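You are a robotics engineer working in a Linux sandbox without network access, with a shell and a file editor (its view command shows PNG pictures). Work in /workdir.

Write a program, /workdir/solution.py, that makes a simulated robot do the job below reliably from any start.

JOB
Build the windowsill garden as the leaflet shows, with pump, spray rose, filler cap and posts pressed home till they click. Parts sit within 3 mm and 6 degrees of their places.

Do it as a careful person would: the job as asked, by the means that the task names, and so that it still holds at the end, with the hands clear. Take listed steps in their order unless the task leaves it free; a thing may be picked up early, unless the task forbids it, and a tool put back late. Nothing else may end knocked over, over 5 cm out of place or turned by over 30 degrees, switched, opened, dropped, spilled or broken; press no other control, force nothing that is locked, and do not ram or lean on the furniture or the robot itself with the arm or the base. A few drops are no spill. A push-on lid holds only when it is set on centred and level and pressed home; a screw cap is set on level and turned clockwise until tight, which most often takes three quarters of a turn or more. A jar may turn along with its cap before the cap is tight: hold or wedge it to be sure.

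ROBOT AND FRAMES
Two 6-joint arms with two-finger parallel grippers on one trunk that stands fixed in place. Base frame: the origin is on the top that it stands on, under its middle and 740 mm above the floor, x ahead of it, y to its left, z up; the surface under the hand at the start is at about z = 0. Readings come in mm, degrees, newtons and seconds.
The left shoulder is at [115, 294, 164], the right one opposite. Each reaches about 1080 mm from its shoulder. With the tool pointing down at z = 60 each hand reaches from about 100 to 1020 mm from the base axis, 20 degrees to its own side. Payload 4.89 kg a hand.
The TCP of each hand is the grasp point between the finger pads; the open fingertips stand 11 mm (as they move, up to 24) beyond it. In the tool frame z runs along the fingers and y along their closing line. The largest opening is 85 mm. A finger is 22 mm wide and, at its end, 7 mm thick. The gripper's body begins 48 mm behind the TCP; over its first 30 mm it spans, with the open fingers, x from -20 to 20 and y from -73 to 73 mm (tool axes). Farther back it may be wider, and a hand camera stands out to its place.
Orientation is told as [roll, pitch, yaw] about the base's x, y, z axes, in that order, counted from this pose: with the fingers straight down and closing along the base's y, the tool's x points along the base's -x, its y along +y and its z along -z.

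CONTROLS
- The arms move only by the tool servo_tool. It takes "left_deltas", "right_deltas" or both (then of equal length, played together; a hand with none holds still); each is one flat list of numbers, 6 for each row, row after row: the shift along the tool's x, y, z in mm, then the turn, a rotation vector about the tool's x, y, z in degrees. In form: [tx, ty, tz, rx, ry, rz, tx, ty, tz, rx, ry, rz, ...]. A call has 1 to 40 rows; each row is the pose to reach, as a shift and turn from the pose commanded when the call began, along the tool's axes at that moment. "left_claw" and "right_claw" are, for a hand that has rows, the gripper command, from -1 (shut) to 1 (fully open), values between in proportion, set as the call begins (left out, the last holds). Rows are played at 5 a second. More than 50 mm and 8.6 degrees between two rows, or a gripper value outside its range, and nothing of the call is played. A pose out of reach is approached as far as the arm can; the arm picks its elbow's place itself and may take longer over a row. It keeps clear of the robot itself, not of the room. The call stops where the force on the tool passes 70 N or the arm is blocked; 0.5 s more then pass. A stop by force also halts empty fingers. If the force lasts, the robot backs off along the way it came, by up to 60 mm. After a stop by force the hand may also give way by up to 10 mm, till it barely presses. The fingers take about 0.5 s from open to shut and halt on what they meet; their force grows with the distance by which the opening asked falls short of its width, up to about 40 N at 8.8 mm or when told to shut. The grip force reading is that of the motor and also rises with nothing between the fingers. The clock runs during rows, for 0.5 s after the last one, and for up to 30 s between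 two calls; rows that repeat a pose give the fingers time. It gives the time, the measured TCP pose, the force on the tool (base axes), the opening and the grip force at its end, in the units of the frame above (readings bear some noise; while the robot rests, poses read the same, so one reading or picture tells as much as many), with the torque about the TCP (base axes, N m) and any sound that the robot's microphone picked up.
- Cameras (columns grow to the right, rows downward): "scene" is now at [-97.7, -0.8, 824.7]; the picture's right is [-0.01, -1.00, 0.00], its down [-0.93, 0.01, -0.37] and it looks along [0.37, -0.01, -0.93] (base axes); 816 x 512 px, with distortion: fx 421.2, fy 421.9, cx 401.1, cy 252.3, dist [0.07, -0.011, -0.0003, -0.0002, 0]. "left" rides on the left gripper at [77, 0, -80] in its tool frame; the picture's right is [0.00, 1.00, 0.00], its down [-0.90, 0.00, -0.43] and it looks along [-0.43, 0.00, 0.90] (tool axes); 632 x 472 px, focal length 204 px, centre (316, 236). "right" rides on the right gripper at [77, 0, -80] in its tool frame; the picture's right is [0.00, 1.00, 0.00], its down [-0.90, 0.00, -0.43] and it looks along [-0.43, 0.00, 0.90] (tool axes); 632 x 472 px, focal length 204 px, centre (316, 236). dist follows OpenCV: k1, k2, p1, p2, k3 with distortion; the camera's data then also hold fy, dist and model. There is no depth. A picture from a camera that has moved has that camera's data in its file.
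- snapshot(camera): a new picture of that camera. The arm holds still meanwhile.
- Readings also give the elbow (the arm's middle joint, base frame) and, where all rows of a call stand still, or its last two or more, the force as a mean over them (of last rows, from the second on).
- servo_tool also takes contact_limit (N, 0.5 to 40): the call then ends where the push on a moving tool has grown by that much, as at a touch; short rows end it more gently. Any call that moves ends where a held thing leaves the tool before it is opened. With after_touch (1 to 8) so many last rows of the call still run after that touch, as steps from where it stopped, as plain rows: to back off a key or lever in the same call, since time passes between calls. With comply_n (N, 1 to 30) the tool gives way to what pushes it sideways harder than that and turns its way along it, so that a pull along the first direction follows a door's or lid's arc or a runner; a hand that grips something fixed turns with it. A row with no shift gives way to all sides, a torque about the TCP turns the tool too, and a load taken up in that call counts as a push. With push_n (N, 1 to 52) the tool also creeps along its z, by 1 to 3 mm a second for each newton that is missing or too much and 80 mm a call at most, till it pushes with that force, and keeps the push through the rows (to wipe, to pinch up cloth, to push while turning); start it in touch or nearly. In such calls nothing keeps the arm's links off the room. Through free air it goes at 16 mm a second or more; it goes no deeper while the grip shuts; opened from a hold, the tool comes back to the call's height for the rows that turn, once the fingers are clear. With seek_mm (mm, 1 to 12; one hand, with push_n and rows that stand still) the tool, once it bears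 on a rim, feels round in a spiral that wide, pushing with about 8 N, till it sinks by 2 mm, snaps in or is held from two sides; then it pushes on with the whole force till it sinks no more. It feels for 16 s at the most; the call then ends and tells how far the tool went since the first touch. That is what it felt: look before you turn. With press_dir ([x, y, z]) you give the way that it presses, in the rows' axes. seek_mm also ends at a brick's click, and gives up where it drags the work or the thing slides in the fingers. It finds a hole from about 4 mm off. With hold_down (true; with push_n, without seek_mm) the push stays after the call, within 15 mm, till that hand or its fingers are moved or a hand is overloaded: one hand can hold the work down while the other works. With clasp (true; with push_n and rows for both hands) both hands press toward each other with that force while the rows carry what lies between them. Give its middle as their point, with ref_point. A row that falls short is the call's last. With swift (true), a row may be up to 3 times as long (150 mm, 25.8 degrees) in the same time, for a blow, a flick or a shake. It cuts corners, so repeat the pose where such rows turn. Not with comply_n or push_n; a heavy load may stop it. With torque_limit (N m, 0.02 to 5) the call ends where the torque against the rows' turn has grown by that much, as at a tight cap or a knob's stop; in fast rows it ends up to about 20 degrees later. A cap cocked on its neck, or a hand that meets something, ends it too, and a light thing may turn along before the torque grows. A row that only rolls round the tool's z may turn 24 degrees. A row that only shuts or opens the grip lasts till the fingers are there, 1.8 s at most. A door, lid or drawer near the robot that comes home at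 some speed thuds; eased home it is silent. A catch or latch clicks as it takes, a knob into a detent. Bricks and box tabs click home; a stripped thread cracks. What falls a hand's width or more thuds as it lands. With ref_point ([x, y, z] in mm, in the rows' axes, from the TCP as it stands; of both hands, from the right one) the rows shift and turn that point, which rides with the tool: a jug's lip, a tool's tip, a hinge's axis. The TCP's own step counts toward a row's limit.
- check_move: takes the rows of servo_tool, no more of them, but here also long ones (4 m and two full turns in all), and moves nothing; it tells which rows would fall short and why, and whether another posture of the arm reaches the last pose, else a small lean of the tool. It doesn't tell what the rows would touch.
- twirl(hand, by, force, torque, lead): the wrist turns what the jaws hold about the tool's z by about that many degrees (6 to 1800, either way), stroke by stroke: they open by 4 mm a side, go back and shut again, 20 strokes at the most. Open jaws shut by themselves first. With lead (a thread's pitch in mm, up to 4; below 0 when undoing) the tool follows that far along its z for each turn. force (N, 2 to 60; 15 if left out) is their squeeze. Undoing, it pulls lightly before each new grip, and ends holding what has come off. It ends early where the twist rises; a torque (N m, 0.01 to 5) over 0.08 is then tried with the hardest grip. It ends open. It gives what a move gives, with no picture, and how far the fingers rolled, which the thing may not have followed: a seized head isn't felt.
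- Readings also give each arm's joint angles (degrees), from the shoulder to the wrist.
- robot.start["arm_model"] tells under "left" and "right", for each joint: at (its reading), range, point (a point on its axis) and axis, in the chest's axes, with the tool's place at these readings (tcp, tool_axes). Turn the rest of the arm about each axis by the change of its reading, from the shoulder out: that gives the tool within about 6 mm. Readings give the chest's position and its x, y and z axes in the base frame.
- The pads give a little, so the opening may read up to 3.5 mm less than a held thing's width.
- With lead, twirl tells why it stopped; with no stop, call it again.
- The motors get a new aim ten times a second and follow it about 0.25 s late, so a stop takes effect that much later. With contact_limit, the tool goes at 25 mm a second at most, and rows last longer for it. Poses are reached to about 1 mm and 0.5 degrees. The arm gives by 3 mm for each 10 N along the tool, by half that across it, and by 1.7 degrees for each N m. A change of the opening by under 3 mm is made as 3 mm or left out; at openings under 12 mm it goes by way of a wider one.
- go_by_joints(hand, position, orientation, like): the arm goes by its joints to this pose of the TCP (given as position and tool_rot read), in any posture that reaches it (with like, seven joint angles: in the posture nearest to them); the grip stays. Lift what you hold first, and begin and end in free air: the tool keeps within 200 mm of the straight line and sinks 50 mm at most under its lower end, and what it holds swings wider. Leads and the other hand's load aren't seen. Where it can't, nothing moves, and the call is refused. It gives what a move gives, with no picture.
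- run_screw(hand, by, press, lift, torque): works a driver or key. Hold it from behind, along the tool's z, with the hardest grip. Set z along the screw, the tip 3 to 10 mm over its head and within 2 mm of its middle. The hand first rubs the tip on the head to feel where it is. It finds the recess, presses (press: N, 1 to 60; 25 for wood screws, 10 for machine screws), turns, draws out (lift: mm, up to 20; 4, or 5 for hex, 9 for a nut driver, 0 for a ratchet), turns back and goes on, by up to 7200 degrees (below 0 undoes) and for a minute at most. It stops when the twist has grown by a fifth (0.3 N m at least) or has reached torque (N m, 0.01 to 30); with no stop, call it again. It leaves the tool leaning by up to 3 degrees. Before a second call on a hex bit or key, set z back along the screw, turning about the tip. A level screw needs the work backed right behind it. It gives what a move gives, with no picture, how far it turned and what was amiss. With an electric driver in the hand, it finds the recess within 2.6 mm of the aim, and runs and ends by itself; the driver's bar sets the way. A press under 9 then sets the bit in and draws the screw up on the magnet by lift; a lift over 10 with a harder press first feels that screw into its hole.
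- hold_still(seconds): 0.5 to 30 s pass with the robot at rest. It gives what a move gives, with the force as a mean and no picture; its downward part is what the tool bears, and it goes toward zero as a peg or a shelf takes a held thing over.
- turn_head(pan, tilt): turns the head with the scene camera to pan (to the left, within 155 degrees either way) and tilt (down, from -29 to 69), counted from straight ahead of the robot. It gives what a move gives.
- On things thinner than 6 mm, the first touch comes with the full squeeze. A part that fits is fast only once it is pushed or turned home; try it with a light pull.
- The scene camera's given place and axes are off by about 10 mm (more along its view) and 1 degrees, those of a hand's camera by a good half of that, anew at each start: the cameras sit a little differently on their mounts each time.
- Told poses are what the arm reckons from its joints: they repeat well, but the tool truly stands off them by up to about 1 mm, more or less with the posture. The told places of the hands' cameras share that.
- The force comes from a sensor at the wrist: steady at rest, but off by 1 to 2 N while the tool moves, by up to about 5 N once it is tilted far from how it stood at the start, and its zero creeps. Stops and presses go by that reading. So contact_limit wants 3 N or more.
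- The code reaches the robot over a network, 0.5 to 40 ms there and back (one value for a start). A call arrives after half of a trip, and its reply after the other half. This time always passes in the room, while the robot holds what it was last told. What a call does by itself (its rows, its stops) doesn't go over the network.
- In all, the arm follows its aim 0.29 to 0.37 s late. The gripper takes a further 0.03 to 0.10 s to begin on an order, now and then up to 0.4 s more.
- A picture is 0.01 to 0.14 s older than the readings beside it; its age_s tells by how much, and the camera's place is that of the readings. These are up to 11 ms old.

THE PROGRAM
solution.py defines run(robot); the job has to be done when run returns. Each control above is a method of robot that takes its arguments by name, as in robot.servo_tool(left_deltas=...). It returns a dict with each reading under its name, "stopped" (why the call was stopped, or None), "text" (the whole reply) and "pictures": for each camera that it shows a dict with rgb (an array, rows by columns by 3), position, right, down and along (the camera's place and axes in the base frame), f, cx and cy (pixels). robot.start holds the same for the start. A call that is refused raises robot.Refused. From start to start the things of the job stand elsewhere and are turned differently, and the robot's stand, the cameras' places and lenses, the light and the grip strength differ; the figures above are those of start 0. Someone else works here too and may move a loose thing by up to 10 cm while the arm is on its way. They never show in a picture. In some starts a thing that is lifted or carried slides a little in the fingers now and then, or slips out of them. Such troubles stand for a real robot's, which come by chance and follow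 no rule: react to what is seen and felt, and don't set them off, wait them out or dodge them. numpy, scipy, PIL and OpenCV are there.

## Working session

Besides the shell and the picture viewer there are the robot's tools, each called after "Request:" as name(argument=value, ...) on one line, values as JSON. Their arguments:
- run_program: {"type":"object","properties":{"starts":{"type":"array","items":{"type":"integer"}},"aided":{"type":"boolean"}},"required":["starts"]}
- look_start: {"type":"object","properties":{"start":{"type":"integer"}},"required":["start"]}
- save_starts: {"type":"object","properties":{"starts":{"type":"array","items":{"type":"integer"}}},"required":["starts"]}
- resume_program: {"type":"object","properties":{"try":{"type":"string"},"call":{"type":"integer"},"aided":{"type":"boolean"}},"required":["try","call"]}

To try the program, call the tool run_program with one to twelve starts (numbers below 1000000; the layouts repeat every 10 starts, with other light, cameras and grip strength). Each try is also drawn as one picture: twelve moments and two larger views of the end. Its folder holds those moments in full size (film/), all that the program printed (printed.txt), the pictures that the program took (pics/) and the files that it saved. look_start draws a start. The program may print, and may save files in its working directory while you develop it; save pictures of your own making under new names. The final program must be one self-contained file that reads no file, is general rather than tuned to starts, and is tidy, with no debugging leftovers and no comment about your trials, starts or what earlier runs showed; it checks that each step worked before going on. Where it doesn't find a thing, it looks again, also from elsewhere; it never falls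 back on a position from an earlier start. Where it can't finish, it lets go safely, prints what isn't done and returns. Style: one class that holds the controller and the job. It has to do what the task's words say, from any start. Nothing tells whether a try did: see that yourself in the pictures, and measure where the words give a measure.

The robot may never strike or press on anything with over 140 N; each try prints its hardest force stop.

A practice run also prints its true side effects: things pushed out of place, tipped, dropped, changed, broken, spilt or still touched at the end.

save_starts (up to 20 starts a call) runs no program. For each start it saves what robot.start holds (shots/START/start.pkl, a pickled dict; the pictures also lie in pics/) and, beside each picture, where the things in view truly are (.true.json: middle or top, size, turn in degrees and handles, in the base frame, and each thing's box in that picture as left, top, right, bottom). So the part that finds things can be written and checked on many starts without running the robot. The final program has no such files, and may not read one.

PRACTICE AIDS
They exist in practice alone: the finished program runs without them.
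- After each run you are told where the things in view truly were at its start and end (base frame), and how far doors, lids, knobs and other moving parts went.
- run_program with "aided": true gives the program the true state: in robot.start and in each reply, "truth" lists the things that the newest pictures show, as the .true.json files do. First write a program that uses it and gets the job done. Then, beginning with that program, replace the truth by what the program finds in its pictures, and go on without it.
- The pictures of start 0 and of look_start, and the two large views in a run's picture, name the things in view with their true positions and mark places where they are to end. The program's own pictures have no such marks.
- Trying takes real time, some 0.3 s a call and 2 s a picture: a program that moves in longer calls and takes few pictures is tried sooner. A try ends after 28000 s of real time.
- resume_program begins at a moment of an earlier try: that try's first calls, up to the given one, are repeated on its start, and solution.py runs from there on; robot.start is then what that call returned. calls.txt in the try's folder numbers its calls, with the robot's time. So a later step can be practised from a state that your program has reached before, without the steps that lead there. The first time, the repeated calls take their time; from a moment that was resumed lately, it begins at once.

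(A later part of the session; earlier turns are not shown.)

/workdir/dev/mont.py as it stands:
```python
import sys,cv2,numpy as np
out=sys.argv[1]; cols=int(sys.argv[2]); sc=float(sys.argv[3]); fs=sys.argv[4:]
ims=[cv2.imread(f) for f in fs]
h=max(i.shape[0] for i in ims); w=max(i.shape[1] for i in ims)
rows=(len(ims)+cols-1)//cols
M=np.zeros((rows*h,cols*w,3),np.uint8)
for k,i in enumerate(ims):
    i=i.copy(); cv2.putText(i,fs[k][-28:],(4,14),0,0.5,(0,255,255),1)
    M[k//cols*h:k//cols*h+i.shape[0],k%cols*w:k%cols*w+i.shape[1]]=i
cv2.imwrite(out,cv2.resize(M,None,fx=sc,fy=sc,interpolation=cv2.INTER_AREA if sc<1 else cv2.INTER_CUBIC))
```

View /workdir/dev/m1.png

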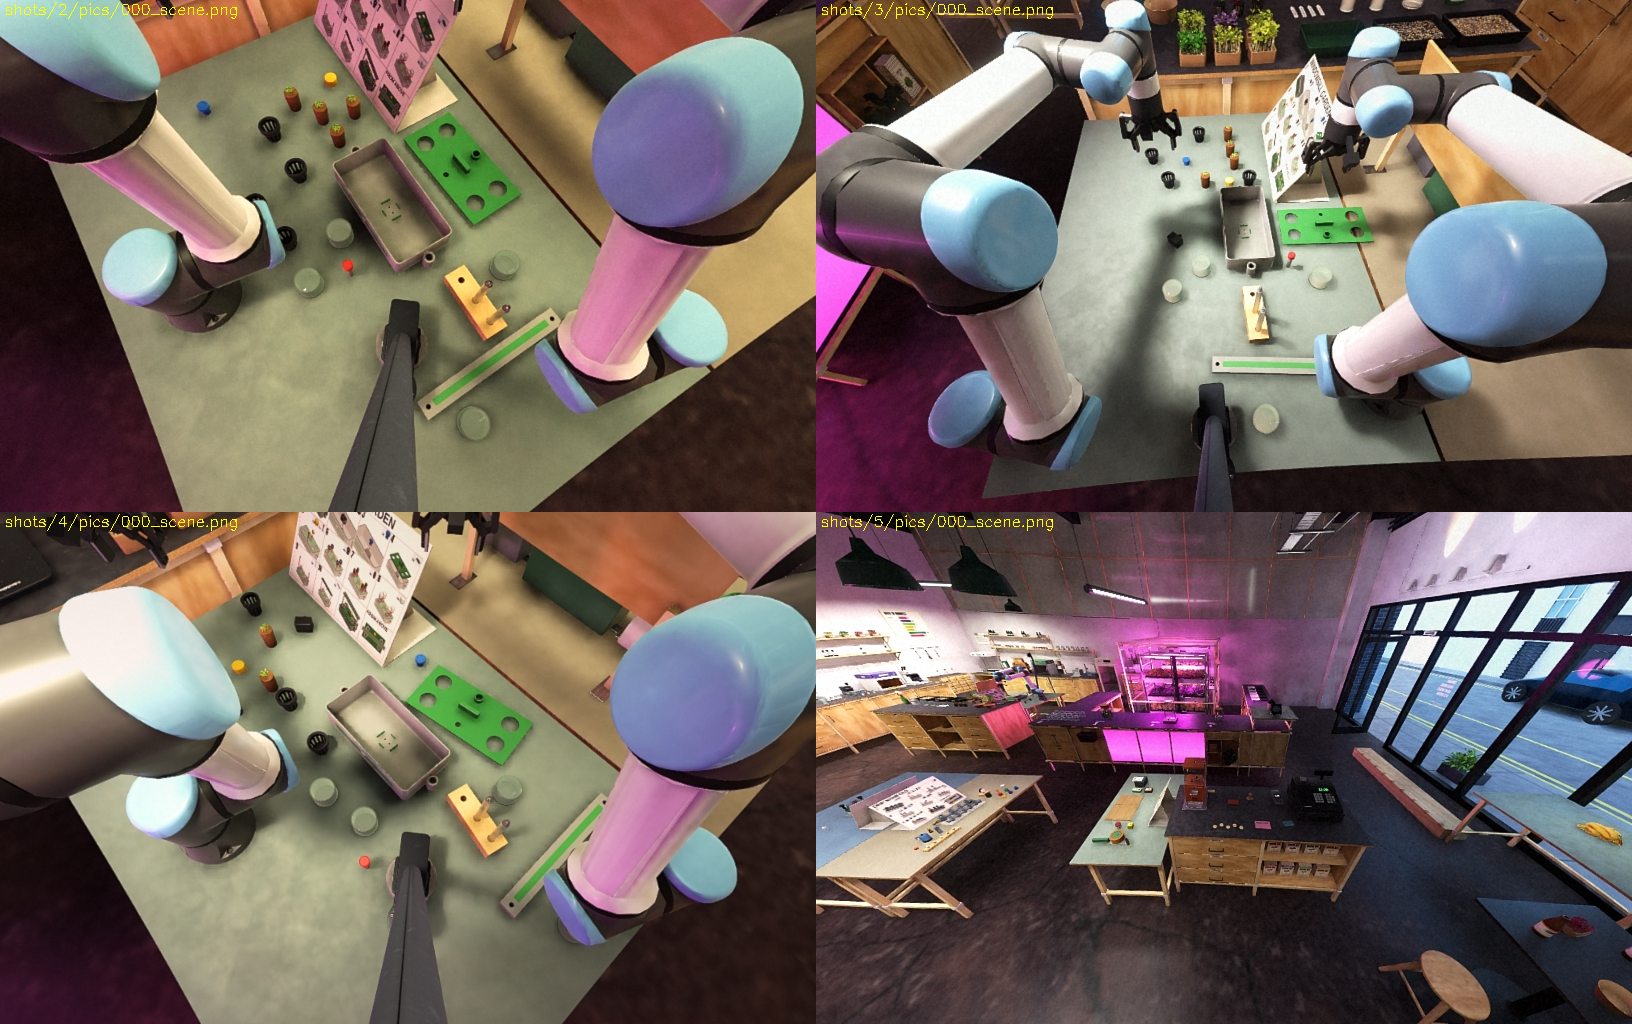

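View /workdir/dev/m2.png

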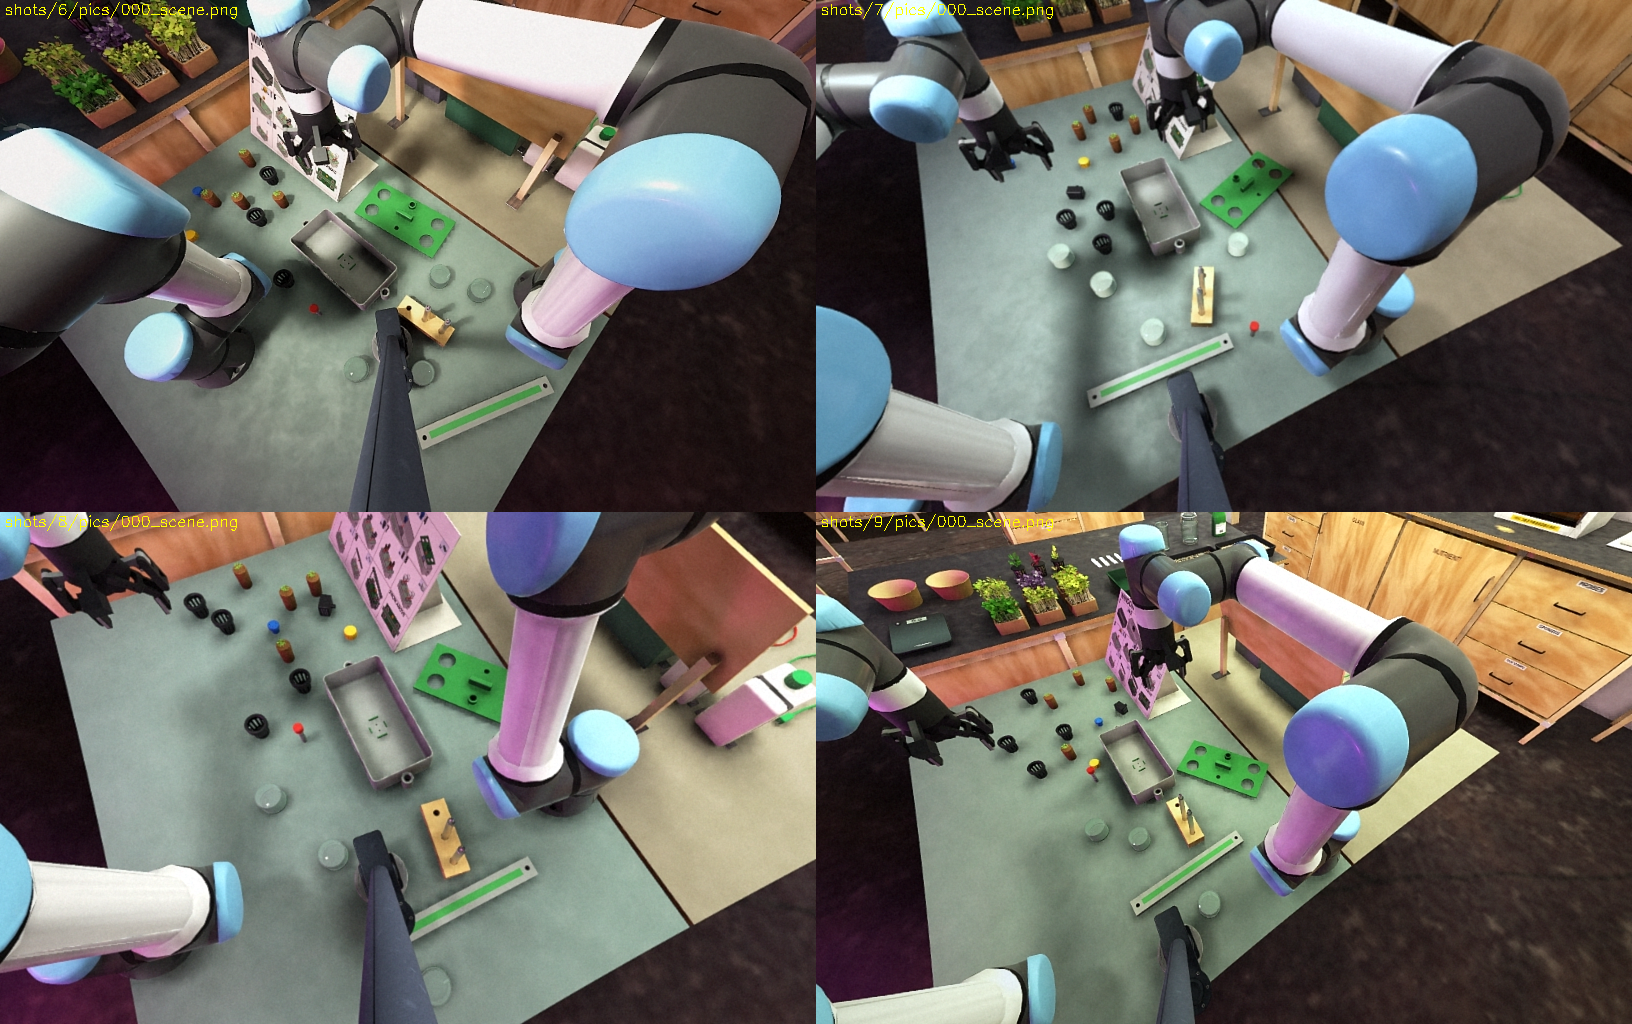

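```bash
cd /workdir; python3 - <<'E'
import json,pickle
for s in (5,15):
  st=pickle.load(open(f'shots/{s}/start.pkl','rb'))
  for k,v in st.items():
    if k=='pictures':
        for c,p in v.items(): print(c,{a:(b if a!='rgb' else b.shape) for a,b in p.items()})
    elif k!='text': print(k,':',v)
for s in range(5,20):
    st=pickle.load(open(f'shots/{s}/start.pkl','rb'))
    T={}
    for c in ('scene','left','right'):
        for t in json.load(open(f'shots/{s}/pics/000_{c}.true.json'))['things']:
            T[(t['name'],tuple(t['centre']))]=t
    print(s,'L',st['left_position'],'R',st['right_position'],st.get('head pan, tilt'),st['chest position'], st['pictures']['scene']['position'])
    if s<12 or s==15:
      names=sorted(set(k[0] for k in T))
      for n in names: print('   ',n,[(k[1],T[k]['yaw'],T[k]['tilt']) for k in T if k[0]==n], [T[k]['size'] for k in T if k[0]==n][0])
E
python3 dev/mont.py dev/m1.png 2 1 shots/5/pics/000_{left,right}.png shots/15/pics/000_{scene,right}.png
```

```text
stopped : None
time : 0.0
left_position : [629.2, 484.5, 295.0]
left_tool_rot : [0.0, 0.0, 0.0]
left_ft_force : [0.0, 0.0, 0.0]
left_ft_torque : [0.0, 0.0, 0.0]
left_finger_gap : 85.1
left_gripper_force : 0.0
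left_joint angles : [-20.0, 9.2, 0.0, 87.7, 96.8, 90.0, -20.0]
left_elbow : [125.9, 437.0, 584.2]
right_position : [558.0, -57.2, 276.6]
right_tool_rot : [0.1, 0.0, 0.0]
right_ft_force : [0.0, 0.0, 0.0]
right_ft_torque : [0.0, 0.0, 0.0]
right_finger_gap : 85.1
right_gripper_force : 0.1
right_joint angles : [23.5, 15.4, 0.0, 82.6, 98.1, 89.9, 23.4]
right_elbow : [161.0, -368.9, 574.0]
chest position : [0.2, 0.0, 163.8]
chest axes : [[1.0, -0.0003, 0.0], [0.0003, 1.0, 0.0], [0.0, 0.0, 1.0]]
scene {'position': array([1245.7, 6953.7, 1543.3]), 'right': array([-0.6523,  0.7579,  0.    ]), 'down': array([ 0.4116,  0.3543, -0.8397]), 'along': array([-0.6364, -0.5477, -0.5431]), 'f': 209.4, 'cx': 401.1, 'cy': 252.3, 'fy': 209.8, 'dist': array([ 0.07  , -0.011 , -0.0003, -0.0002,  0.    ]), 'model': 'radial', 'age_s': 0.072, 'rgb': (512, 816, 3)}
right {'position': array([481.3, -56.8, 357.2]), 'right': array([0.0012, 1.    , 0.0031]), 'down': array([ 0.9031, -0.0024,  0.4295]), 'along': array([ 0.4295,  0.0023, -0.9031]), 'f': 204.3, 'cx': 316.0, 'cy': 236.0, 'age_s': 0.027, 'rgb': (472, 632, 3)}
left {'position': array([552.2, 484.1, 375.1]), 'right': array([2.3e-03, 1.0e+00, 9.0e-04]), 'down': array([ 0.9029, -0.0024,  0.4298]), 'along': array([ 4.298e-01, -1.000e-04, -9.029e-01]), 'f': 204.3, 'cx': 316.0, 'cy': 236.0, 'age_s': 0.046, 'rgb': (472, 632, 3)}
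arm_model : {'left': {'at': [-20.0, 9.15, 0.0, 87.66, 96.82, 89.98, -20.01], 'range': [[-170.0, 170.0], [-95.0, 112.0], [0.0, 0.0], [2.0, 164.0], [-66.0, 273.0], [-170.0, 170.0], [-175.0, 175.0]], 'point': [[60.0, 420.0, 0.0], [107.2, 290.3, 0.0], [107.2, 290.3, 0.0], [125.9, 436.6, 419.6], [491.7, 569.7, 373.1], [535.1, 450.4, 373.1], [629.1, 484.6, 273.1]], 'axis': [[0.0, 0.0, -1.0], [-0.3421, 0.9397, 0.0], [0.0, 0.0, 0.0], [-0.3421, 0.9397, 0.0], [0.3421, -0.9397, 0.0], [0.9397, 0.3421, 0.0], [-0.0001, 0.0003, 1.0]], 'slides': [False, False, False, False, False, False, False], 'tcp': [629.1, 484.5, 131.0], 'tool_axes': [[-1.0, 0.0, -0.0001], [0.0, 1.0, -0.0003], [0.0001, -0.0003, -1.0]]}, 'right': {'at': [23.49, 15.43, 0.0, 82.65, 98.11, 89.91, 23.44], 'range': [[-170.0, 170.0], [-95.0, 112.0], [0.0, 0.0], [2.0, 164.0], [-66.0, 273.0], [-170.0, 170.0], [-175.0, 175.0]], 'point': [[60.0, -420.0, 0.0], [5.0, -293.4, 0.0], [5.0, -293.4, 0.0], [160.9, -368.5, 409.7], [516.9, -213.8, 354.6], [466.3, -97.3, 354.6], [558.0, -57.3, 254.7]], 'axis': [[0.0, 0.0, 1.0], [-0.3986, 0.9171, 0.0], [0.0, 0.0, 0.0], [-0.3986, 0.9171, 0.0], [0.3986, -0.9171, 0.0], [-0.9171, -0.3986, -0.0005], [-0.0002, 0.0017, -1.0]], 'slides': [False, False, False, False, False, False, False], 'tcp': [557.9, -57.1, 112.6], 'tool_axes': [[-1.0, -0.0008, 0.0002], [-0.0008, 1.0, 0.0017], [-0.0002, 0.0017, -1.0]]}}
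stopped : None
time : 0.0
left_position : [576.3, 475.1, 273.3]
left_tool_rot : [0.0, 0.0, 0.0]
left_ft_force : [0.0, 0.0, 0.0]
left_ft_torque : [0.0, 0.0, 0.0]
left_finger_gap : 85.2
left_gripper_force : 0.0
left_joint angles : [-21.0, 2.2, 0.0, 98.6, 100.8, 90.0, -21.1]
left_elbow : [78.0, 419.1, 588.9]
right_position : [558.7, -52.0, 320.6]
right_tool_rot : [0.0, 0.0, -0.1]
right_ft_force : [0.0, 0.0, 0.0]
right_ft_torque : [0.0, 0.0, 0.0]
right_finger_gap : 85.2
right_gripper_force : 0.1
right_joint angles : [23.9, 15.5, 0.0, 76.1, 91.6, 90.0, 24.0]
right_elbow : [161.0, -368.0, 573.9]
chest position : [-0.0, -0.2, 163.8]
chest axes : [[1.0, -0.0003, 0.0], [0.0003, 1.0, 0.0], [0.0, 0.0, 1.0]]
scene {'position': array([1033. , 7371. , 1563.5]), 'right': array([-0.8592,  0.5117,  0.    ]), 'down': array([ 0.2496,  0.4191, -0.873 ]), 'along': array([-0.4467, -0.75  , -0.4878]), 'f': 395.0, 'cx': 401.1, 'cy': 252.3, 'fy': 395.6, 'dist': array([ 0.07  , -0.011 , -0.0003, -0.0002,  0.    ]), 'model': 'radial', 'age_s': 0.025, 'rgb': (512, 816, 3)}
right {'position': array([482.1, -51.2, 400.8]), 'right': array([2.4e-03, 1.0e+00, 3.0e-04]), 'down': array([ 0.9032, -0.0024,  0.4293]), 'along': array([ 4.293e-01, -7.000e-04, -9.032e-01]), 'f': 204.3, 'cx': 316.0, 'cy': 236.0, 'age_s': 0.031, 'rgb': (472, 632, 3)}
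left {'position': array([499.1, 474.6, 353. ]), 'right': array([1.1e-03, 1.0e+00, 5.0e-04]), 'down': array([ 0.9029, -0.0012,  0.4298]), 'along': array([ 4.298e-01, -1.000e-04, -9.029e-01]), 'f': 204.3, 'cx': 316.0, 'cy': 236.0, 'age_s': 0.018, 'rgb': (472, 632, 3)}
arm_model : {'left': {'at': [-21.03, 2.2, 0.0, 98.61, 100.82, 90.03, -21.06], 'range': [[-170.0, 170.0], [-95.0, 112.0], [0.0, 0.0], [2.0, 164.0], [-66.0, 273.0], [-170.0, 170.0], [-175.0, 175.0]], 'point': [[60.0, 420.0, 0.0], [109.5, 291.2, 0.0], [109.5, 291.2, 0.0], [77.7, 419.3, 424.7], [437.1, 557.5, 351.2], [482.7, 439.0, 351.2], [576.0, 474.9, 251.2]], 'axis': [[0.0, 0.0, -1.0], [-0.3589, 0.9334, 0.0], [0.0, 0.0, 0.0], [-0.3589, 0.9334, 0.0], [0.3589, -0.9334, 0.0], [0.9334, 0.3589, 0.0002], [0.0, -0.0005, 1.0]], 'slides': [False, False, False, False, False, False, False], 'tcp': [576.0, 475.0, 109.2], 'tool_axes': [[-1.0, 0.0005, 0.0], [0.0005, 1.0, 0.0005], [0.0, 0.0005, -1.0]]}, 'right': {'at': [23.93, 15.48, 0.0, 76.14, 91.6, 89.95, 24.03], 'range': [[-170.0, 170.0], [-95.0, 112.0], [0.0, 0.0], [2.0, 164.0], [-66.0, 273.0], [-170.0, 170.0], [-175.0, 175.0]], 'point': [[60.0, -420.0, 0.0], [4.0, -293.9, 0.0], [4.0, -293.9, 0.0], [160.8, -367.6, 409.6], [519.0, -208.7, 398.5], [467.5, -92.6, 398.5], [558.8, -52.0, 298.5]], 'axis': [[0.0, 0.0, 1.0], [-0.4056, 0.9141, 0.0], [0.0, 0.0, 0.0], [-0.4056, 0.9141, 0.0], [0.4056, -0.9141, 0.0], [-0.9141, -0.4056, 0.0003], [-0.0006, 0.0006, -1.0]], 'slides': [False, False, False, False, False, False, False], 'tcp': [558.7, -51.9, 156.5], 'tool_axes': [[-1.0, 0.0018, 0.0006], [0.0018, 1.0, 0.0006], [-0.0006, 0.0006, -1.0]]}}
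5 L [629.2, 484.5, 295.0] R [558.0, -57.2, 276.6] None [0.2, 0.0, 163.8] [1245.7 6953.7 1543.3]
    basil punnet [((874.0, 627.0, 203.0), 125.0, 0)] [100.0, 76.0, 86.0]
    cress pod [((517.0, 240.0, 32.0), -3.0, 0), ((749.0, 537.0, 32.0), 64.0, 0), ((399.0, 520.0, 32.0), 144.0, 0), ((631.0, 165.0, 32.0), 0.0, 0)] [33.0, 33.0, 64.0]
    filler cap [((568.0, 197.0, 9.0), -66.0, 0)] [31.0, 31.0, 18.0]
    garden tank [((386.0, 61.0, 34.0), -141.0, 0)] [331.0, 140.0, 68.0]
    growing dome [((328.0, -239.0, 22.0), -70.0, 0)] [56.0, 56.0, 43.0]
    leaflet [((821.0, 128.0, 133.0), -139.0, 0)] [420.0, 193.0, 265.0]
    mustard punnet [((959.0, 522.0, 209.0), 128.0, 0)] [100.0, 76.0, 97.0]
    planting deck [((487.0, -120.0, 16.0), -145.0, 0)] [280.0, 140.0, 32.0]
    slotted basket [((656.0, 327.0, 23.0), -109.0, 0), ((499.0, 430.0, 23.0), -98.0, 0), ((450.0, 274.0, 23.0), 32.0, 0)] [49.0, 49.0, 46.0]
    small pump [((786.0, 340.0, 16.0), 71.0, 90)] [44.0, 32.0, 40.0]
    spray rose [((750.0, 399.0, 13.0), 144.0, 0)] [28.0, 28.0, 25.0]
6 L [421.1, 603.6, 310.9] R [382.5, 65.7, 280.1] [-10.5, 66.6] [0.0, -0.0, 164.1] [-96.5 -11.7 826.4]
    cress pod [((654.0, 361.0, 32.0), 14.0, 0), ((494.0, 378.0, 32.0), 106.0, 0), ((517.0, 463.0, 32.0), -74.0, 0), ((479.0, 263.0, 32.0), -17.0, 0)] [33.0, 33.0, 64.0]
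    dipstick [((118.0, 177.0, 35.0), -47.0, 0)] [21.0, 21.0, 69.0]
    growing dome [((156.0, -158.0, 22.0), 60.0, 0), ((-75.0, -62.0, 22.0), -40.0, 0), ((-38.0, 94.0, 22.0), -19.0, 0), ((98.0, -253.0, 22.0), 75.0, 0)] [56.0, 56.0, 43.0]
    lamp bar [((-176.0, -189.0, 8.0), -80.0, 0)] [332.0, 38.0, 16.0]
    planting deck [((364.0, -97.0, 16.0), -133.0, 0)] [280.0, 140.0, 32.0]
    slotted basket [((221.0, 259.0, 23.0), 8.0, 0), ((292.0, 406.0, 23.0), -45.0, 0), ((430.0, 331.0, 23.0), 131.0, 0), ((575.0, 294.0, 23.0), -140.0, 0)] [49.0, 49.0, 46.0]
    small pump [((202.0, 347.0, 16.0), -76.0, 90)] [44.0, 32.0, 40.0]
7 L [536.9, 160.3, 286.6] R [531.0, -182.1, 285.2] [-21.1, 59.2] [-0.1, -0.0, 164.1] [-89.8 -27.  835.5]
    cress pod [((903.0, -119.0, 32.0), 120.0, 0), ((939.0, 56.0, 32.0), -76.0, 0), ((1005.0, 7.0, 32.0), -106.0, 0), ((842.0, -40.0, 32.0), 30.0, 0)] [33.0, 33.0, 64.0]
    dipstick [((121.0, -192.0, 35.0), 9.0, 0)] [21.0, 21.0, 69.0]
    growing dome [((495.0, 191.0, 22.0), 164.0, 0), ((356.0, -255.0, 22.0), -153.0, 0), ((373.0, 108.0, 22.0), -35.0, 0), ((207.0, 26.0, 22.0), -2.0, 0)] [56.0, 56.0, 43.0]
    lamp bar [((122.0, 29.0, 8.0), -89.0, 0)] [332.0, 38.0, 16.0]
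    planting deck [((539.0, -365.0, 16.0), -63.0, 0)] [280.0, 140.0, 32.0]
    slotted basket [((602.0, 155.0, 23.0), 82.0, 0), ((485.0, 82.0, 23.0), 148.0, 0), ((992.0, -80.0, 23.0), 64.0, 0), ((594.0, 48.0, 23.0), -130.0, 0)] [49.0, 49.0, 46.0]
    small pump [((705.0, 115.0, 16.0), 68.0, 90)] [44.0, 32.0, 40.0]
8 L [510.0, 233.9, 292.5] R [668.3, -284.6, 285.3] [-20.1, 68.8] [-0.0, -0.1, 163.9] [-102.4  -21.1  824.1]
    cress pod [((836.0, 87.0, 32.0), 58.0, 0), ((749.0, -78.0, 32.0), 175.0, 0), ((728.0, -4.0, 32.0), -31.0, 0), ((576.0, 43.0, 32.0), -171.0, 0)] [33.0, 33.0, 64.0]
    dipstick [((348.0, 65.0, 35.0), 2.0, 0)] [21.0, 21.0, 69.0]
    growing dome [((233.0, 164.0, 22.0), -88.0, 0), ((-201.0, -29.0, 22.0), 133.0, 0), ((76.0, 76.0, 22.0), -95.0, 0)] [56.0, 56.0, 43.0]
    lamp bar [((-93.0, -121.0, 8.0), -84.0, 0)] [332.0, 38.0, 16.0]
    planting deck [((335.0, -359.0, 16.0), 44.0, 0)] [280.0, 140.0, 32.0]
    slotted basket [((482.0, 30.0, 23.0), 104.0, 0), ((711.0, 162.0, 23.0), -177.0, 0), ((401.0, 151.0, 23.0), -120.0, 0), ((782.0, 214.0, 23.0), -1.0, 0)] [49.0, 49.0, 46.0]
    small pump [((685.0, -92.0, 16.0), -27.0, 90)] [44.0, 32.0, 40.0]
    spray rose [((668.0, 53.0, 13.0), -151.0, 0)] [28.0, 28.0, 25.0]
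9 L [504.2, 246.1, 320.5] R [520.8, -207.5, 343.0] [-27.5, 54.8] [-0.1, 0.0, 164.1] [-88.1 -37.4 841.5]
    cress pod [((964.0, 120.0, 32.0), 14.0, 0), ((1055.0, -2.0, 32.0), -90.0, 0), ((963.0, -107.0, 32.0), 0.0, 0), ((688.0, 113.0, 32.0), 174.0, 0)] [33.0, 33.0, 64.0]
    dipstick [((557.0, 63.0, 35.0), 61.0, 0)] [21.0, 21.0, 69.0]
    growing dome [((296.0, 3.0, 22.0), 169.0, 0), ((55.0, -99.0, 22.0), 108.0, 0), ((378.0, 101.0, 22.0), 119.0, 0)] [56.0, 56.0, 43.0]
    lamp bar [((156.0, -92.0, 8.0), -82.0, 0)] [332.0, 38.0, 16.0]
    planting deck [((414.0, -327.0, 16.0), -139.0, 0)] [280.0, 140.0, 32.0]
    slotted basket [((1028.0, 185.0, 23.0), -52.0, 0), ((812.0, 281.0, 23.0), -178.0, 0), ((661.0, 212.0, 23.0), 105.0, 0), ((787.0, 106.0, 23.0), -19.0, 0)] [49.0, 49.0, 46.0]
    small pump [((834.0, -109.0, 16.0), 24.0, 90)] [44.0, 32.0, 40.0]
    spray rose [((798.0, -11.0, 13.0), -21.0, 0)] [28.0, 28.0, 25.0]
10 L [577.3, 565.1, 357.7] R [473.2, 35.1, 270.1] [1.5, 66.1] [-0.0, -0.0, 163.8] [-94.7   1.8 827. ]
    cress pod [((511.0, 323.0, 32.0), 44.0, 0), ((404.0, 333.0, 32.0), -10.0, 0), ((178.0, 261.0, 32.0), 117.0, 0), ((508.0, 205.0, 32.0), -52.0, 0)] [33.0, 33.0, 64.0]
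    dipstick [((300.0, 268.0, 35.0), 13.0, 0)] [21.0, 21.0, 69.0]
    growing dome [((233.0, 376.0, 22.0), 19.0, 0), ((79.0, 174.0, 22.0), 120.0, 0), ((72.0, 59.0, 22.0), -138.0, 0), ((183.0, -126.0, 22.0), 21.0, 0)] [56.0, 56.0, 43.0]
    lamp bar [((-76.0, -142.0, 8.0), -48.0, 0)] [332.0, 38.0, 16.0]
    planting deck [((363.0, -183.0, 16.0), -127.0, 0)] [280.0, 140.0, 32.0]
    slotted basket [((300.0, 443.0, 23.0), -37.0, 0), ((568.0, 579.0, 23.0), 11.0, 0), ((589.0, 418.0, 23.0), 68.0, 0), ((619.0, 327.0, 23.0), -3.0, 0)] [49.0, 49.0, 46.0]
    small pump [((484.0, 41.0, 16.0), -137.0, 90)] [44.0, 32.0, 40.0]
11 L [662.4, 95.2, 257.0] R [518.3, -547.3, 344.7] [-9.3, 55.7] [-0.2, 0.1, 164.1] [-81.2 -12.9 840.2]
    cress pod [((1015.0, 18.0, 32.0), -66.0, 0), ((1082.0, -122.0, 32.0), 118.0, 0), ((866.0, -223.0, 32.0), -68.0, 0), ((1010.0, -111.0, 32.0), 18.0, 0)] [33.0, 33.0, 64.0]
    dipstick [((154.0, -44.0, 35.0), -80.0, 0)] [21.0, 21.0, 69.0]
    growing dome [((405.0, 54.0, 22.0), 66.0, 0), ((550.0, -2.0, 22.0), -162.0, 0), ((290.0, -388.0, 22.0), -118.0, 0), ((263.0, -72.0, 22.0), -9.0, 0)] [56.0, 56.0, 43.0]
    lamp bar [((133.0, -241.0, 8.0), -5.0, 0)] [332.0, 38.0, 16.0]
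    planting deck [((471.0, -465.0, 16.0), 96.0, 0)] [280.0, 140.0, 32.0]
    slotted basket [((772.0, 80.0, 23.0), -33.0, 0), ((851.0, -140.0, 23.0), 179.0, 0), ((754.0, -69.0, 23.0), -52.0, 0), ((928.0, -64.0, 23.0), 126.0, 0)] [49.0, 49.0, 46.0]
    small pump [((787.0, -225.0, 16.0), -38.0, 90)] [44.0, 32.0, 40.0]
12 L [508.4, 429.8, 336.2] R [560.6, -12.4, 323.5] [7.2, 68.7] [-0.1, 0.0, 164.1] [-99.    7.8 824.2]
13 L [555.8, 76.4, 330.2] R [570.5, -427.6, 265.9] [2.2, 61.4] [0.0, 0.1, 163.9] [-87.7   2.7 832.8]
14 L [439.9, 440.7, 288.2] R [472.4, 46.0, 293.1] [9.2, 66.9] [0.1, -0.1, 163.9] [-96.6  10.2 826.2]
15 L [576.3, 475.1, 273.3] R [558.7, -52.0, 320.6] None [-0.0, -0.2, 163.8] [1033.  7371.  1563.5]
    basil punnet [((874.0, 627.0, 203.0), 125.0, 0)] [100.0, 76.0, 86.0]
    cress pod [((517.0, 240.0, 32.0), -3.0, 0), ((749.0, 537.0, 32.0), 64.0, 0), ((399.0, 520.0, 32.0), 144.0, 0), ((631.0, 165.0, 32.0), 0.0, 0)] [33.0, 33.0, 64.0]
    filler cap [((568.0, 197.0, 9.0), -66.0, 0)] [31.0, 31.0, 18.0]
    garden tank [((386.0, 61.0, 34.0), -141.0, 0)] [331.0, 140.0, 68.0]
    growing dome [((328.0, -239.0, 22.0), -70.0, 0)] [56.0, 56.0, 43.0]
    leaflet [((821.0, 128.0, 133.0), -139.0, 0)] [420.0, 193.0, 265.0]
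    mustard punnet [((959.0, 522.0, 209.0), 128.0, 0)] [100.0, 76.0, 97.0]
    planting deck [((487.0, -120.0, 16.0), -145.0, 0)] [280.0, 140.0, 32.0]
    slotted basket [((656.0, 327.0, 23.0), -109.0, 0), ((499.0, 430.0, 23.0), -98.0, 0), ((450.0, 274.0, 23.0), 32.0, 0)] [49.0, 49.0, 46.0]
    small pump [((786.0, 340.0, 16.0), 71.0, 90)] [44.0, 32.0, 40.0]
    spray rose [((750.0, 399.0, 13.0), 144.0, 0)] [28.0, 28.0, 25.0]
16 L [368.9, 521.7, 273.4] R [473.7, 32.2, 277.4] [-15.2, 69.2] [-0.1, 0.0, 164.1] [-101.3  -15.9  823.7]
17 L [591.4, 263.3, 351.0] R [514.3, -224.9, 294.7] [-6.2, 56.5] [0.0, -0.0, 164.0] [-81.7  -8.5 839.1]
18 L [643.9, 282.5, 264.5] R [479.6, -291.0, 326.3] [-17.0, 70.9] [0.0, -0.1, 164.1] [-104.6  -17.   821.9]
19 L [609.7, 219.9, 299.5] R [520.3, -209.3, 357.0] [-6.1, 59.4] [-0.1, 0.0, 164.1] [-85.4  -7.9 835.3]
```

View /workdir/dev/m1.png

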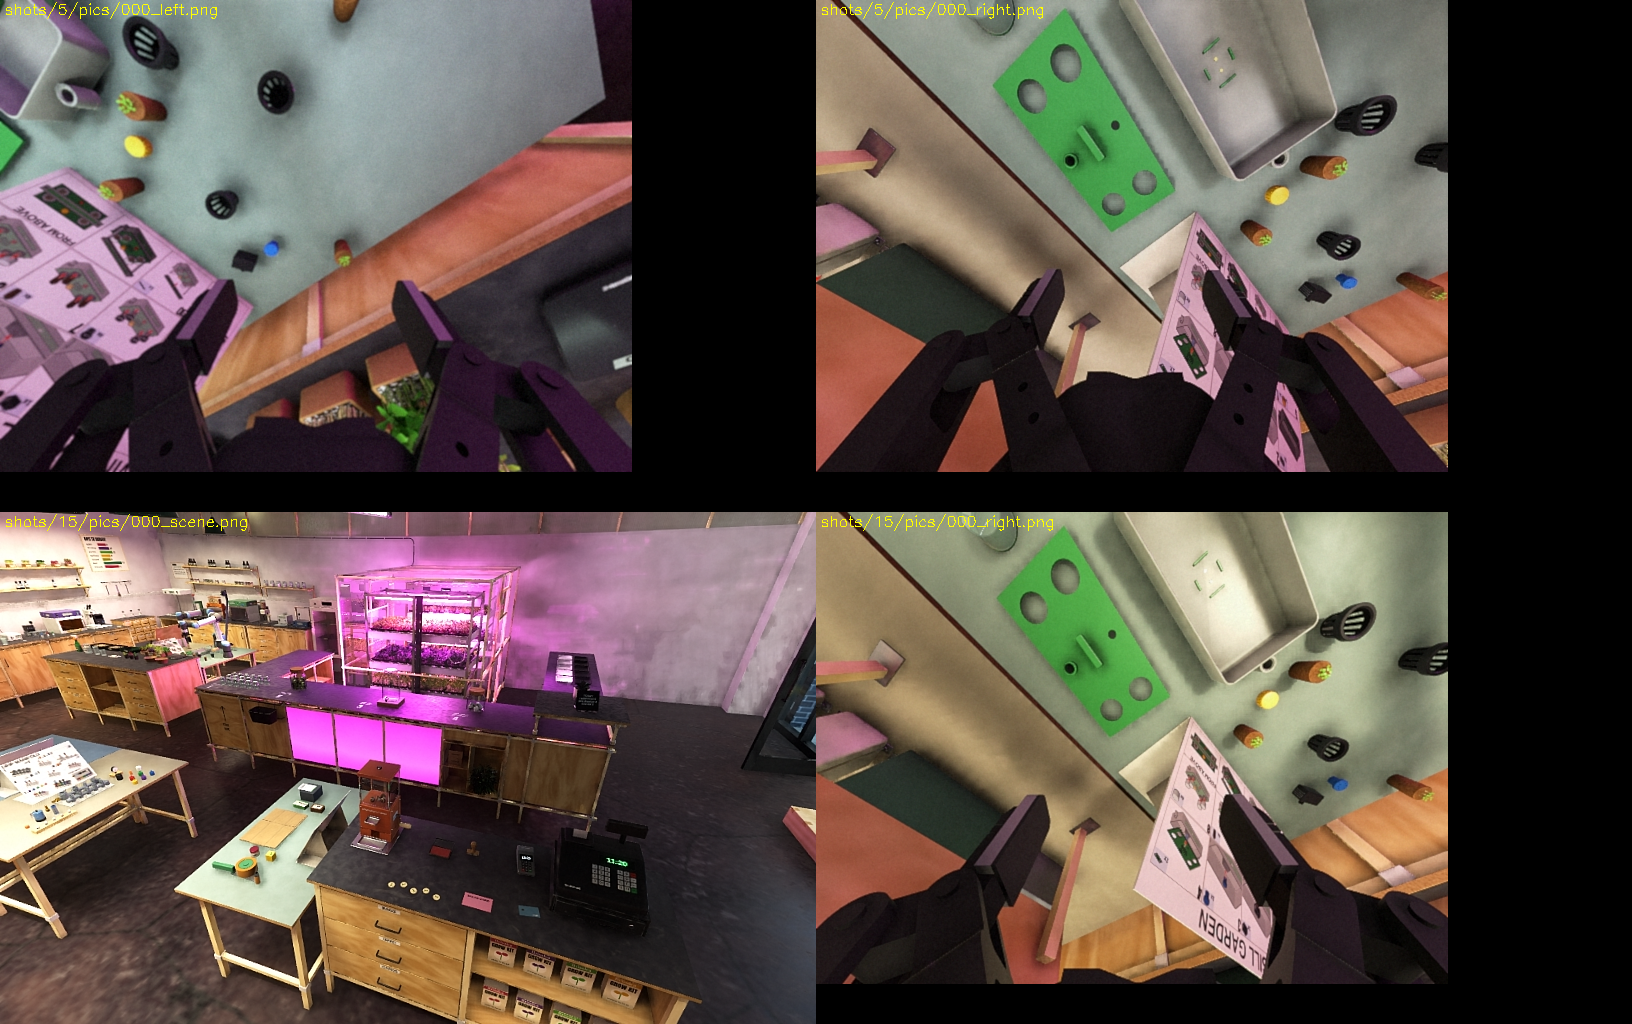

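Request:
look_start(start=5)

```text
time: 0.0
left_position: [629.2, 484.5, 295.0]
left_tool_rot: [0.0, 0.0, 0.0]
left_ft_force: [0.0, 0.0, 0.0]
left_ft_torque: [0.0, 0.0, 0.0]
left_finger_gap: 85.1
left_gripper_force: 0.0
left_joint angles: [-20.0, 9.2, 0.0, 87.7, 96.8, 90.0, -20.0]
left_elbow: [125.9, 437.0, 584.2]
right_position: [558.0, -57.2, 276.6]
right_tool_rot: [0.1, 0.0, 0.0]
right_ft_force: [0.0, 0.0, 0.0]
right_ft_torque: [0.0, 0.0, 0.0]
right_finger_gap: 85.1
right_gripper_force: 0.1
right_joint angles: [23.5, 15.4, 0.0, 82.6, 98.1, 89.9, 23.4]
right_elbow: [161.0, -368.9, 574.0]
chest position: [0.2, 0.0, 163.8]
chest axes: [[1.0, -0.0003, 0.0], [0.0003, 1.0, 0.0], [0.0, 0.0, 1.0]]
pictures: runs/003_start5/pics/000_scene.png, runs/003_start5/pics/000_right.png, runs/003_start5/pics/000_left.png
```

```bash
cd /workdir; cat > solution.py <<'E'
import os, sys
def run(robot):
    print(os.getcwd(), sys.version, os.listdir('.'), os.path.exists('/workdir/dev'))
    print([a for a in dir(robot) if not a.startswith('_')])
    for t in robot.start['truth']: print(t)
    r = robot.snapshot(camera='left')
    print(r.keys()); print(r['text'])
    r = robot.servo_tool(left_deltas=[0,0,-20,0,0,0])
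    print(r.keys(), r['pictures'].keys()); print(r['text'])
    r = robot.check_move(left_deltas=[-700,0,0,0,0,0])
    print(r)
    r = robot.hold_still(seconds=0.5)
    print(r.keys()); print(r['text'])
E
```

```text
(no output)
```

Request:
run_program(starts=[0], aided=true)

```text
start 0: the program ran to its end; ended at 2 s after 4 calls; force stops 0; side effects: none; picture: runs/004_start0/film.png
truly, at the start (base frame, mm): planting deck middle [363.0, -183.0, 16.0], turned -127.0 degrees; slotted basket middle [300.0, 443.0, 23.0], turned -37.0 degrees; cress pod middle [511.0, 323.0, 32.0], turned 44.0 degrees; growing dome middle [233.0, 376.0, 22.0], turned 19.0 degrees; slotted basket middle [568.0, 579.0, 23.0], turned 11.0 degrees; cress pod middle [404.0, 333.0, 32.0], turned -10.0 degrees; growing dome middle [79.0, 174.0, 22.0], turned 120.0 degrees; slotted basket middle [589.0, 418.0, 23.0], turned 68.0 degrees; cress pod middle [178.0, 261.0, 32.0], turned 117.0 degrees; growing dome middle [72.0, 59.0, 22.0], turned -138.0 degrees; slotted basket middle [619.0, 327.0, 23.0], turned -3.0 degrees; cress pod middle [508.0, 205.0, 32.0], turned -52.0 degrees; growing dome middle [183.0, -126.0, 22.0], turned 21.0 degrees; dipstick middle [300.0, 268.0, 35.0], turned 13.0 degrees; lamp bar middle [-76.0, -142.0, 8.0], turned -48.0 degrees; small pump middle [484.0, 41.0, 16.0], turned -137.0 degrees
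truly, at the end (base frame, mm): planting deck middle [363.0, -183.0, 16.0], turned -127.0 degrees; slotted basket middle [300.0, 443.0, 23.0], turned -37.0 degrees; cress pod middle [511.0, 323.0, 32.0], turned 44.0 degrees; growing dome middle [233.0, 376.0, 22.0], turned 19.0 degrees; slotted basket middle [568.0, 579.0, 23.0], turned 11.0 degrees; cress pod middle [404.0, 333.0, 32.0], turned -10.0 degrees; growing dome middle [79.0, 174.0, 22.0], turned 120.0 degrees; slotted basket middle [589.0, 418.0, 23.0], turned 68.0 degrees; cress pod middle [178.0, 261.0, 32.0], turned 117.0 degrees; growing dome middle [72.0, 59.0, 22.0], turned -138.0 degrees; slotted basket middle [619.0, 327.0, 23.0], turned -3.0 degrees; cress pod middle [508.0, 205.0, 32.0], turned -52.0 degrees; growing dome middle [183.0, -126.0, 22.0], turned 21.0 degrees; dipstick middle [300.0, 268.0, 35.0], turned 13.0 degrees; lamp bar middle [-76.0, -142.0, 8.0], turned -48.0 degrees; small pump middle [484.0, 41.0, 16.0], turned -137.0 degrees
 0, 'foot_top_z': [0.0, 43.0]}, {'name': 'slotted basket', 'centre': [589.0, 418.0, 23.0], 'size': [49.0, 49.0, 46.0], 'yaw': 68.0, 'tilt': 0, 'foot_top_z': [0.0, 46.0]}, {'name': 'cress pod', 'centre': [178.0, 261.0, 32.0], 'size': [33.0, 33.0, 64.0], 'yaw': 117.0, 'tilt': 0, 'foot_top_z': [0.0, 64.0]}, {'name': 'growing dome', 'centre': [72.0, 59.0, 22.0], 'size': [56.0, 56.0, 43.0], 'yaw': -138.0, 'tilt': 0, 'foot_top_z': [0.0, 43.0]}, {'name': 'slotted basket', 'centre': [619.0, 327.0, 23.0], 'size': [49.0, 49.0, 46.0], 'yaw': -3.0, 'tilt': 0, 'foot_top_z': [0.0, 46.0]}, {'name': 'cress pod', 'centre': [508.0, 205.0, 32.0], 'size': [33.0, 33.0, 64.0], 'yaw': -52.0, 'tilt': 0, 'foot_top_z': [0.0, 64.0]}, {'name': 'growing dome', 'centre': [183.0, -126.0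, 22.0], 'size': [56.0, 56.0, 43.0], 'yaw': 21.0, 'tilt': 0, 'foot_top_z': [0.0, 43.0]}, {'name': 'dipstick', 'centre': [300.0, 268.0, 35.0], 'size': [21.0, 21.0, 69.0], 'yaw': 13.0, 'tilt': 0, 'foot_top_z': [0.0, 69.0]}, {'name': 'lamp bar', 'centre': [-76.0, -142.0, 8.0], 'size': [332.0, 38.0, 16.0], 'yaw': -48.0, 'tilt': 0, 'foot_top_z': [0.0, 16.0]}, {'name': 'small pump', 'centre': [484.0, 41.0, 16.0], 'size': [44.0, 32.0, 40.0], 'yaw': -137.0, 'tilt': 90, 'foot_top_z': [0.0, 32.0]}], 'pictures': {}}
dict_keys(['stopped', 'text', 'time', 'left_position', 'left_tool_rot', 'left_ft_force', 'left_mean force', 'left_ft_torque', 'left_finger_gap', 'left_gripper_force', 'left_joint angles', 'left_elbow', 'right_position', 'right_tool_rot', 'right_ft_force', 'right_mean force', 'right_ft_torque', 'right_finger_gap', 'right_gripper_force', 'right_joint angles', 'right_elbow', 'chest position', 'chest axes', 'head pan, tilt', 'truth', 'pictures'])
time: 1.9
left_position: [579.6, 501.6, 297.5]
left_tool_rot: [0.0, 0.0, -0.1]
left_ft_force: [0.1, -0.4, -0.6]
left_mean force: [0.28, -0.54, -0.43]
left_ft_torque: [0.04, 0.02, -0.01]
left_finger_gap: 85.1
left_gripper_force: 0.0
left_joint angles: [-23.7, 2.6, 0.0, 94.5, 97.2, 90.0, -23.8]
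left_elbow: [80.9, 421.0, 589.0]
right_position: [388.4, 4.5, 355.2]
right_tool_rot: [0.0, 0.0, 0.0]
right_ft_force: [-0.3, -0.3, -0.3]
right_mean force: [0.02, 0.09, -0.07]
right_ft_torque: [0.04, -0.04, 0.0]
right_finger_gap: 85.1
right_gripper_force: 0.1
right_joint angles: [37.8, 3.7, 0.0, 84.9, 88.7, 90.0, 37.8]
right_elbow: [78.0, -397.0, 588.1]
chest position: [-0.2, 0.1, 163.9]
chest axes: [[1.0, 0.0, 0.0], [0.0, 1.0, 0.0], [0.0, 0.0, 1.0]]
head pan, tilt: [-0.8, 68.2]
```

```bash
cd /workdir; ls -R runs/004_start0 | head -40; cut -c1-600 runs/004_start0/printed.txt | grep -v "^{'name" | head -80; cat runs/004_start0/calls.txt
```

```text
runs/004_start0:
calls.txt
film
film.png
pics
printed.txt
solution.py

runs/004_start0/film:
00_0s.png
01_0s.png
02_0s.png
03_0s.png
04_0s.png
05_0s.png
06_2s.png
07_2s.png
08_2s.png
09_2s.png
10_2s.png
11_2s.png

runs/004_start0/pics:
000_left.json
000_left.png
000_right.json
000_right.png
000_scene.json
000_scene.png
001_left.json
001_left.png
/workdir/runs/004_start0 3.13.15 (main, Aug  5 2026, 12:25:43) [GCC 15.3.0] ['.link', 'solution.py', 'printed.txt', 'pics'] True
['Refused', 'start']
dict_keys(['stopped', 'text', 'taken', 'truth', 'pictures'])
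taken
dict_keys(['stopped', 'text', 'time', 'left_position', 'left_tool_rot', 'left_ft_force', 'left_ft_torque', 'left_finger_gap', 'left_gripper_force', 'left_joint angles', 'left_elbow', 'right_position', 'right_tool_rot', 'right_ft_force', 'right_ft_torque', 'right_finger_gap', 'right_gripper_force', 'right_joint angles', 'right_elbow', "left joints allow a turn about the tool's z of", 'chest position', 'chest axes', 'head pan, tilt', 'truth', 'pictures']) dict_keys([])
time: 0.9
left_position: [579.5, 501.5, 297.5]
left_tool_rot: [0.0, 0.0, -0.1]
left_ft_force: [0.8, -0.4, -0.1]
left_ft_torque: [0.04, 0.11, -0.02]
left_finger_gap: 85.1
left_gripper_force: 0.1
left_joint angles: [-23.7, 2.6, 0.0, 94.6, 97.2, 90.0, -23.8]
left_elbow: [80.9, 421.0, 589.0]
right_position: [388.4, 4.5, 355.2]
right_tool_rot: [0.0, 0.0, 0.0]
right_ft_force: [0.1, 0.1, -0.2]
right_ft_torque: [-0.01, 0.01, 0.0]
right_finger_gap: 85.1
right_gripper_force: 0.2
right_joint angles: [37.8, 3.8, 0.0, 84.9, 88.7, 90.0, 37.8]
right_elbow: [78.0, -397.0, 588.1]
left joints allow a turn about the tool's z of: [150.0, -190.0]
chest position: [-0.2, 0.1, 163.9]
chest axes: [[1.0, 0.0, 0.0], [0.0, 1.0, 0.0], [0.0, 0.0, 1.0]]
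head pan, tilt: [-0.8, 68.2]
{'stopped': None, 'text': 'left hand would fall short: row 1 (row 1: joint 3 at its end (1 is at the shoulder); short by 386.0 mm and 0.0 degrees; no clear posture reaches the last pose from here)', 'left hand would fall short': 'row 1 (row 1: joint 3 at its end (1 is at the shoulder); short by 386.0 mm and 0.0 degrees; no clear posture reaches the last pose from here)', 'truth': [{'name': 'planting deck', 'centre': [363.0, -183.0, 16.0], 'size': [280.0, 140.0, 32.0], 'yaw': -127.0, 'tilt': 0, 'foot_top_z': [0.0, 32.0]}, {'name': 'slotted basket', 'centre': [300.0, 443.0, 23.0], 'size': [49.0,
dict_keys(['stopped', 'text', 'time', 'left_position', 'left_tool_rot', 'left_ft_force', 'left_mean force', 'left_ft_torque', 'left_finger_gap', 'left_gripper_force', 'left_joint angles', 'left_elbow', 'right_position', 'right_tool_rot', 'right_ft_force', 'right_mean force', 'right_ft_torque', 'right_finger_gap', 'right_gripper_force', 'right_joint angles', 'right_elbow', 'chest position', 'chest axes', 'head pan, tilt', 'truth', 'pictures'])
time: 1.9
left_position: [579.6, 501.6, 297.5]
left_tool_rot: [0.0, 0.0, -0.1]
left_ft_force: [0.1, -0.4, -0.6]
left_mean force: [0.28, -0.54, -0.43]
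left_ft_torque: [0.04, 0.02, -0.01]
left_finger_gap: 85.1
left_gripper_force: 0.0
left_joint angles: [-23.7, 2.6, 0.0, 94.5, 97.2, 90.0, -23.8]
left_elbow: [80.9, 421.0, 589.0]
right_position: [388.4, 4.5, 355.2]
right_tool_rot: [0.0, 0.0, 0.0]
right_ft_force: [-0.3, -0.3, -0.3]
right_mean force: [0.02, 0.09, -0.07]
right_ft_torque: [0.04, -0.04, 0.0]
right_finger_gap: 85.1
right_gripper_force: 0.1
right_joint angles: [37.8, 3.7, 0.0, 84.9, 88.7, 90.0, 37.8]
right_elbow: [78.0, -397.0, 588.1]
chest position: [-0.2, 0.1, 163.9]
chest axes: [[1.0, 0.0, 0.0], [0.0, 1.0, 0.0], [0.0, 0.0, 1.0]]
head pan, tilt: [-0.8, 68.2]
1 0.1 s snapshot
2 0.9 s servo_tool
3 0.9 s check_move
4 1.9 s hold_still
```

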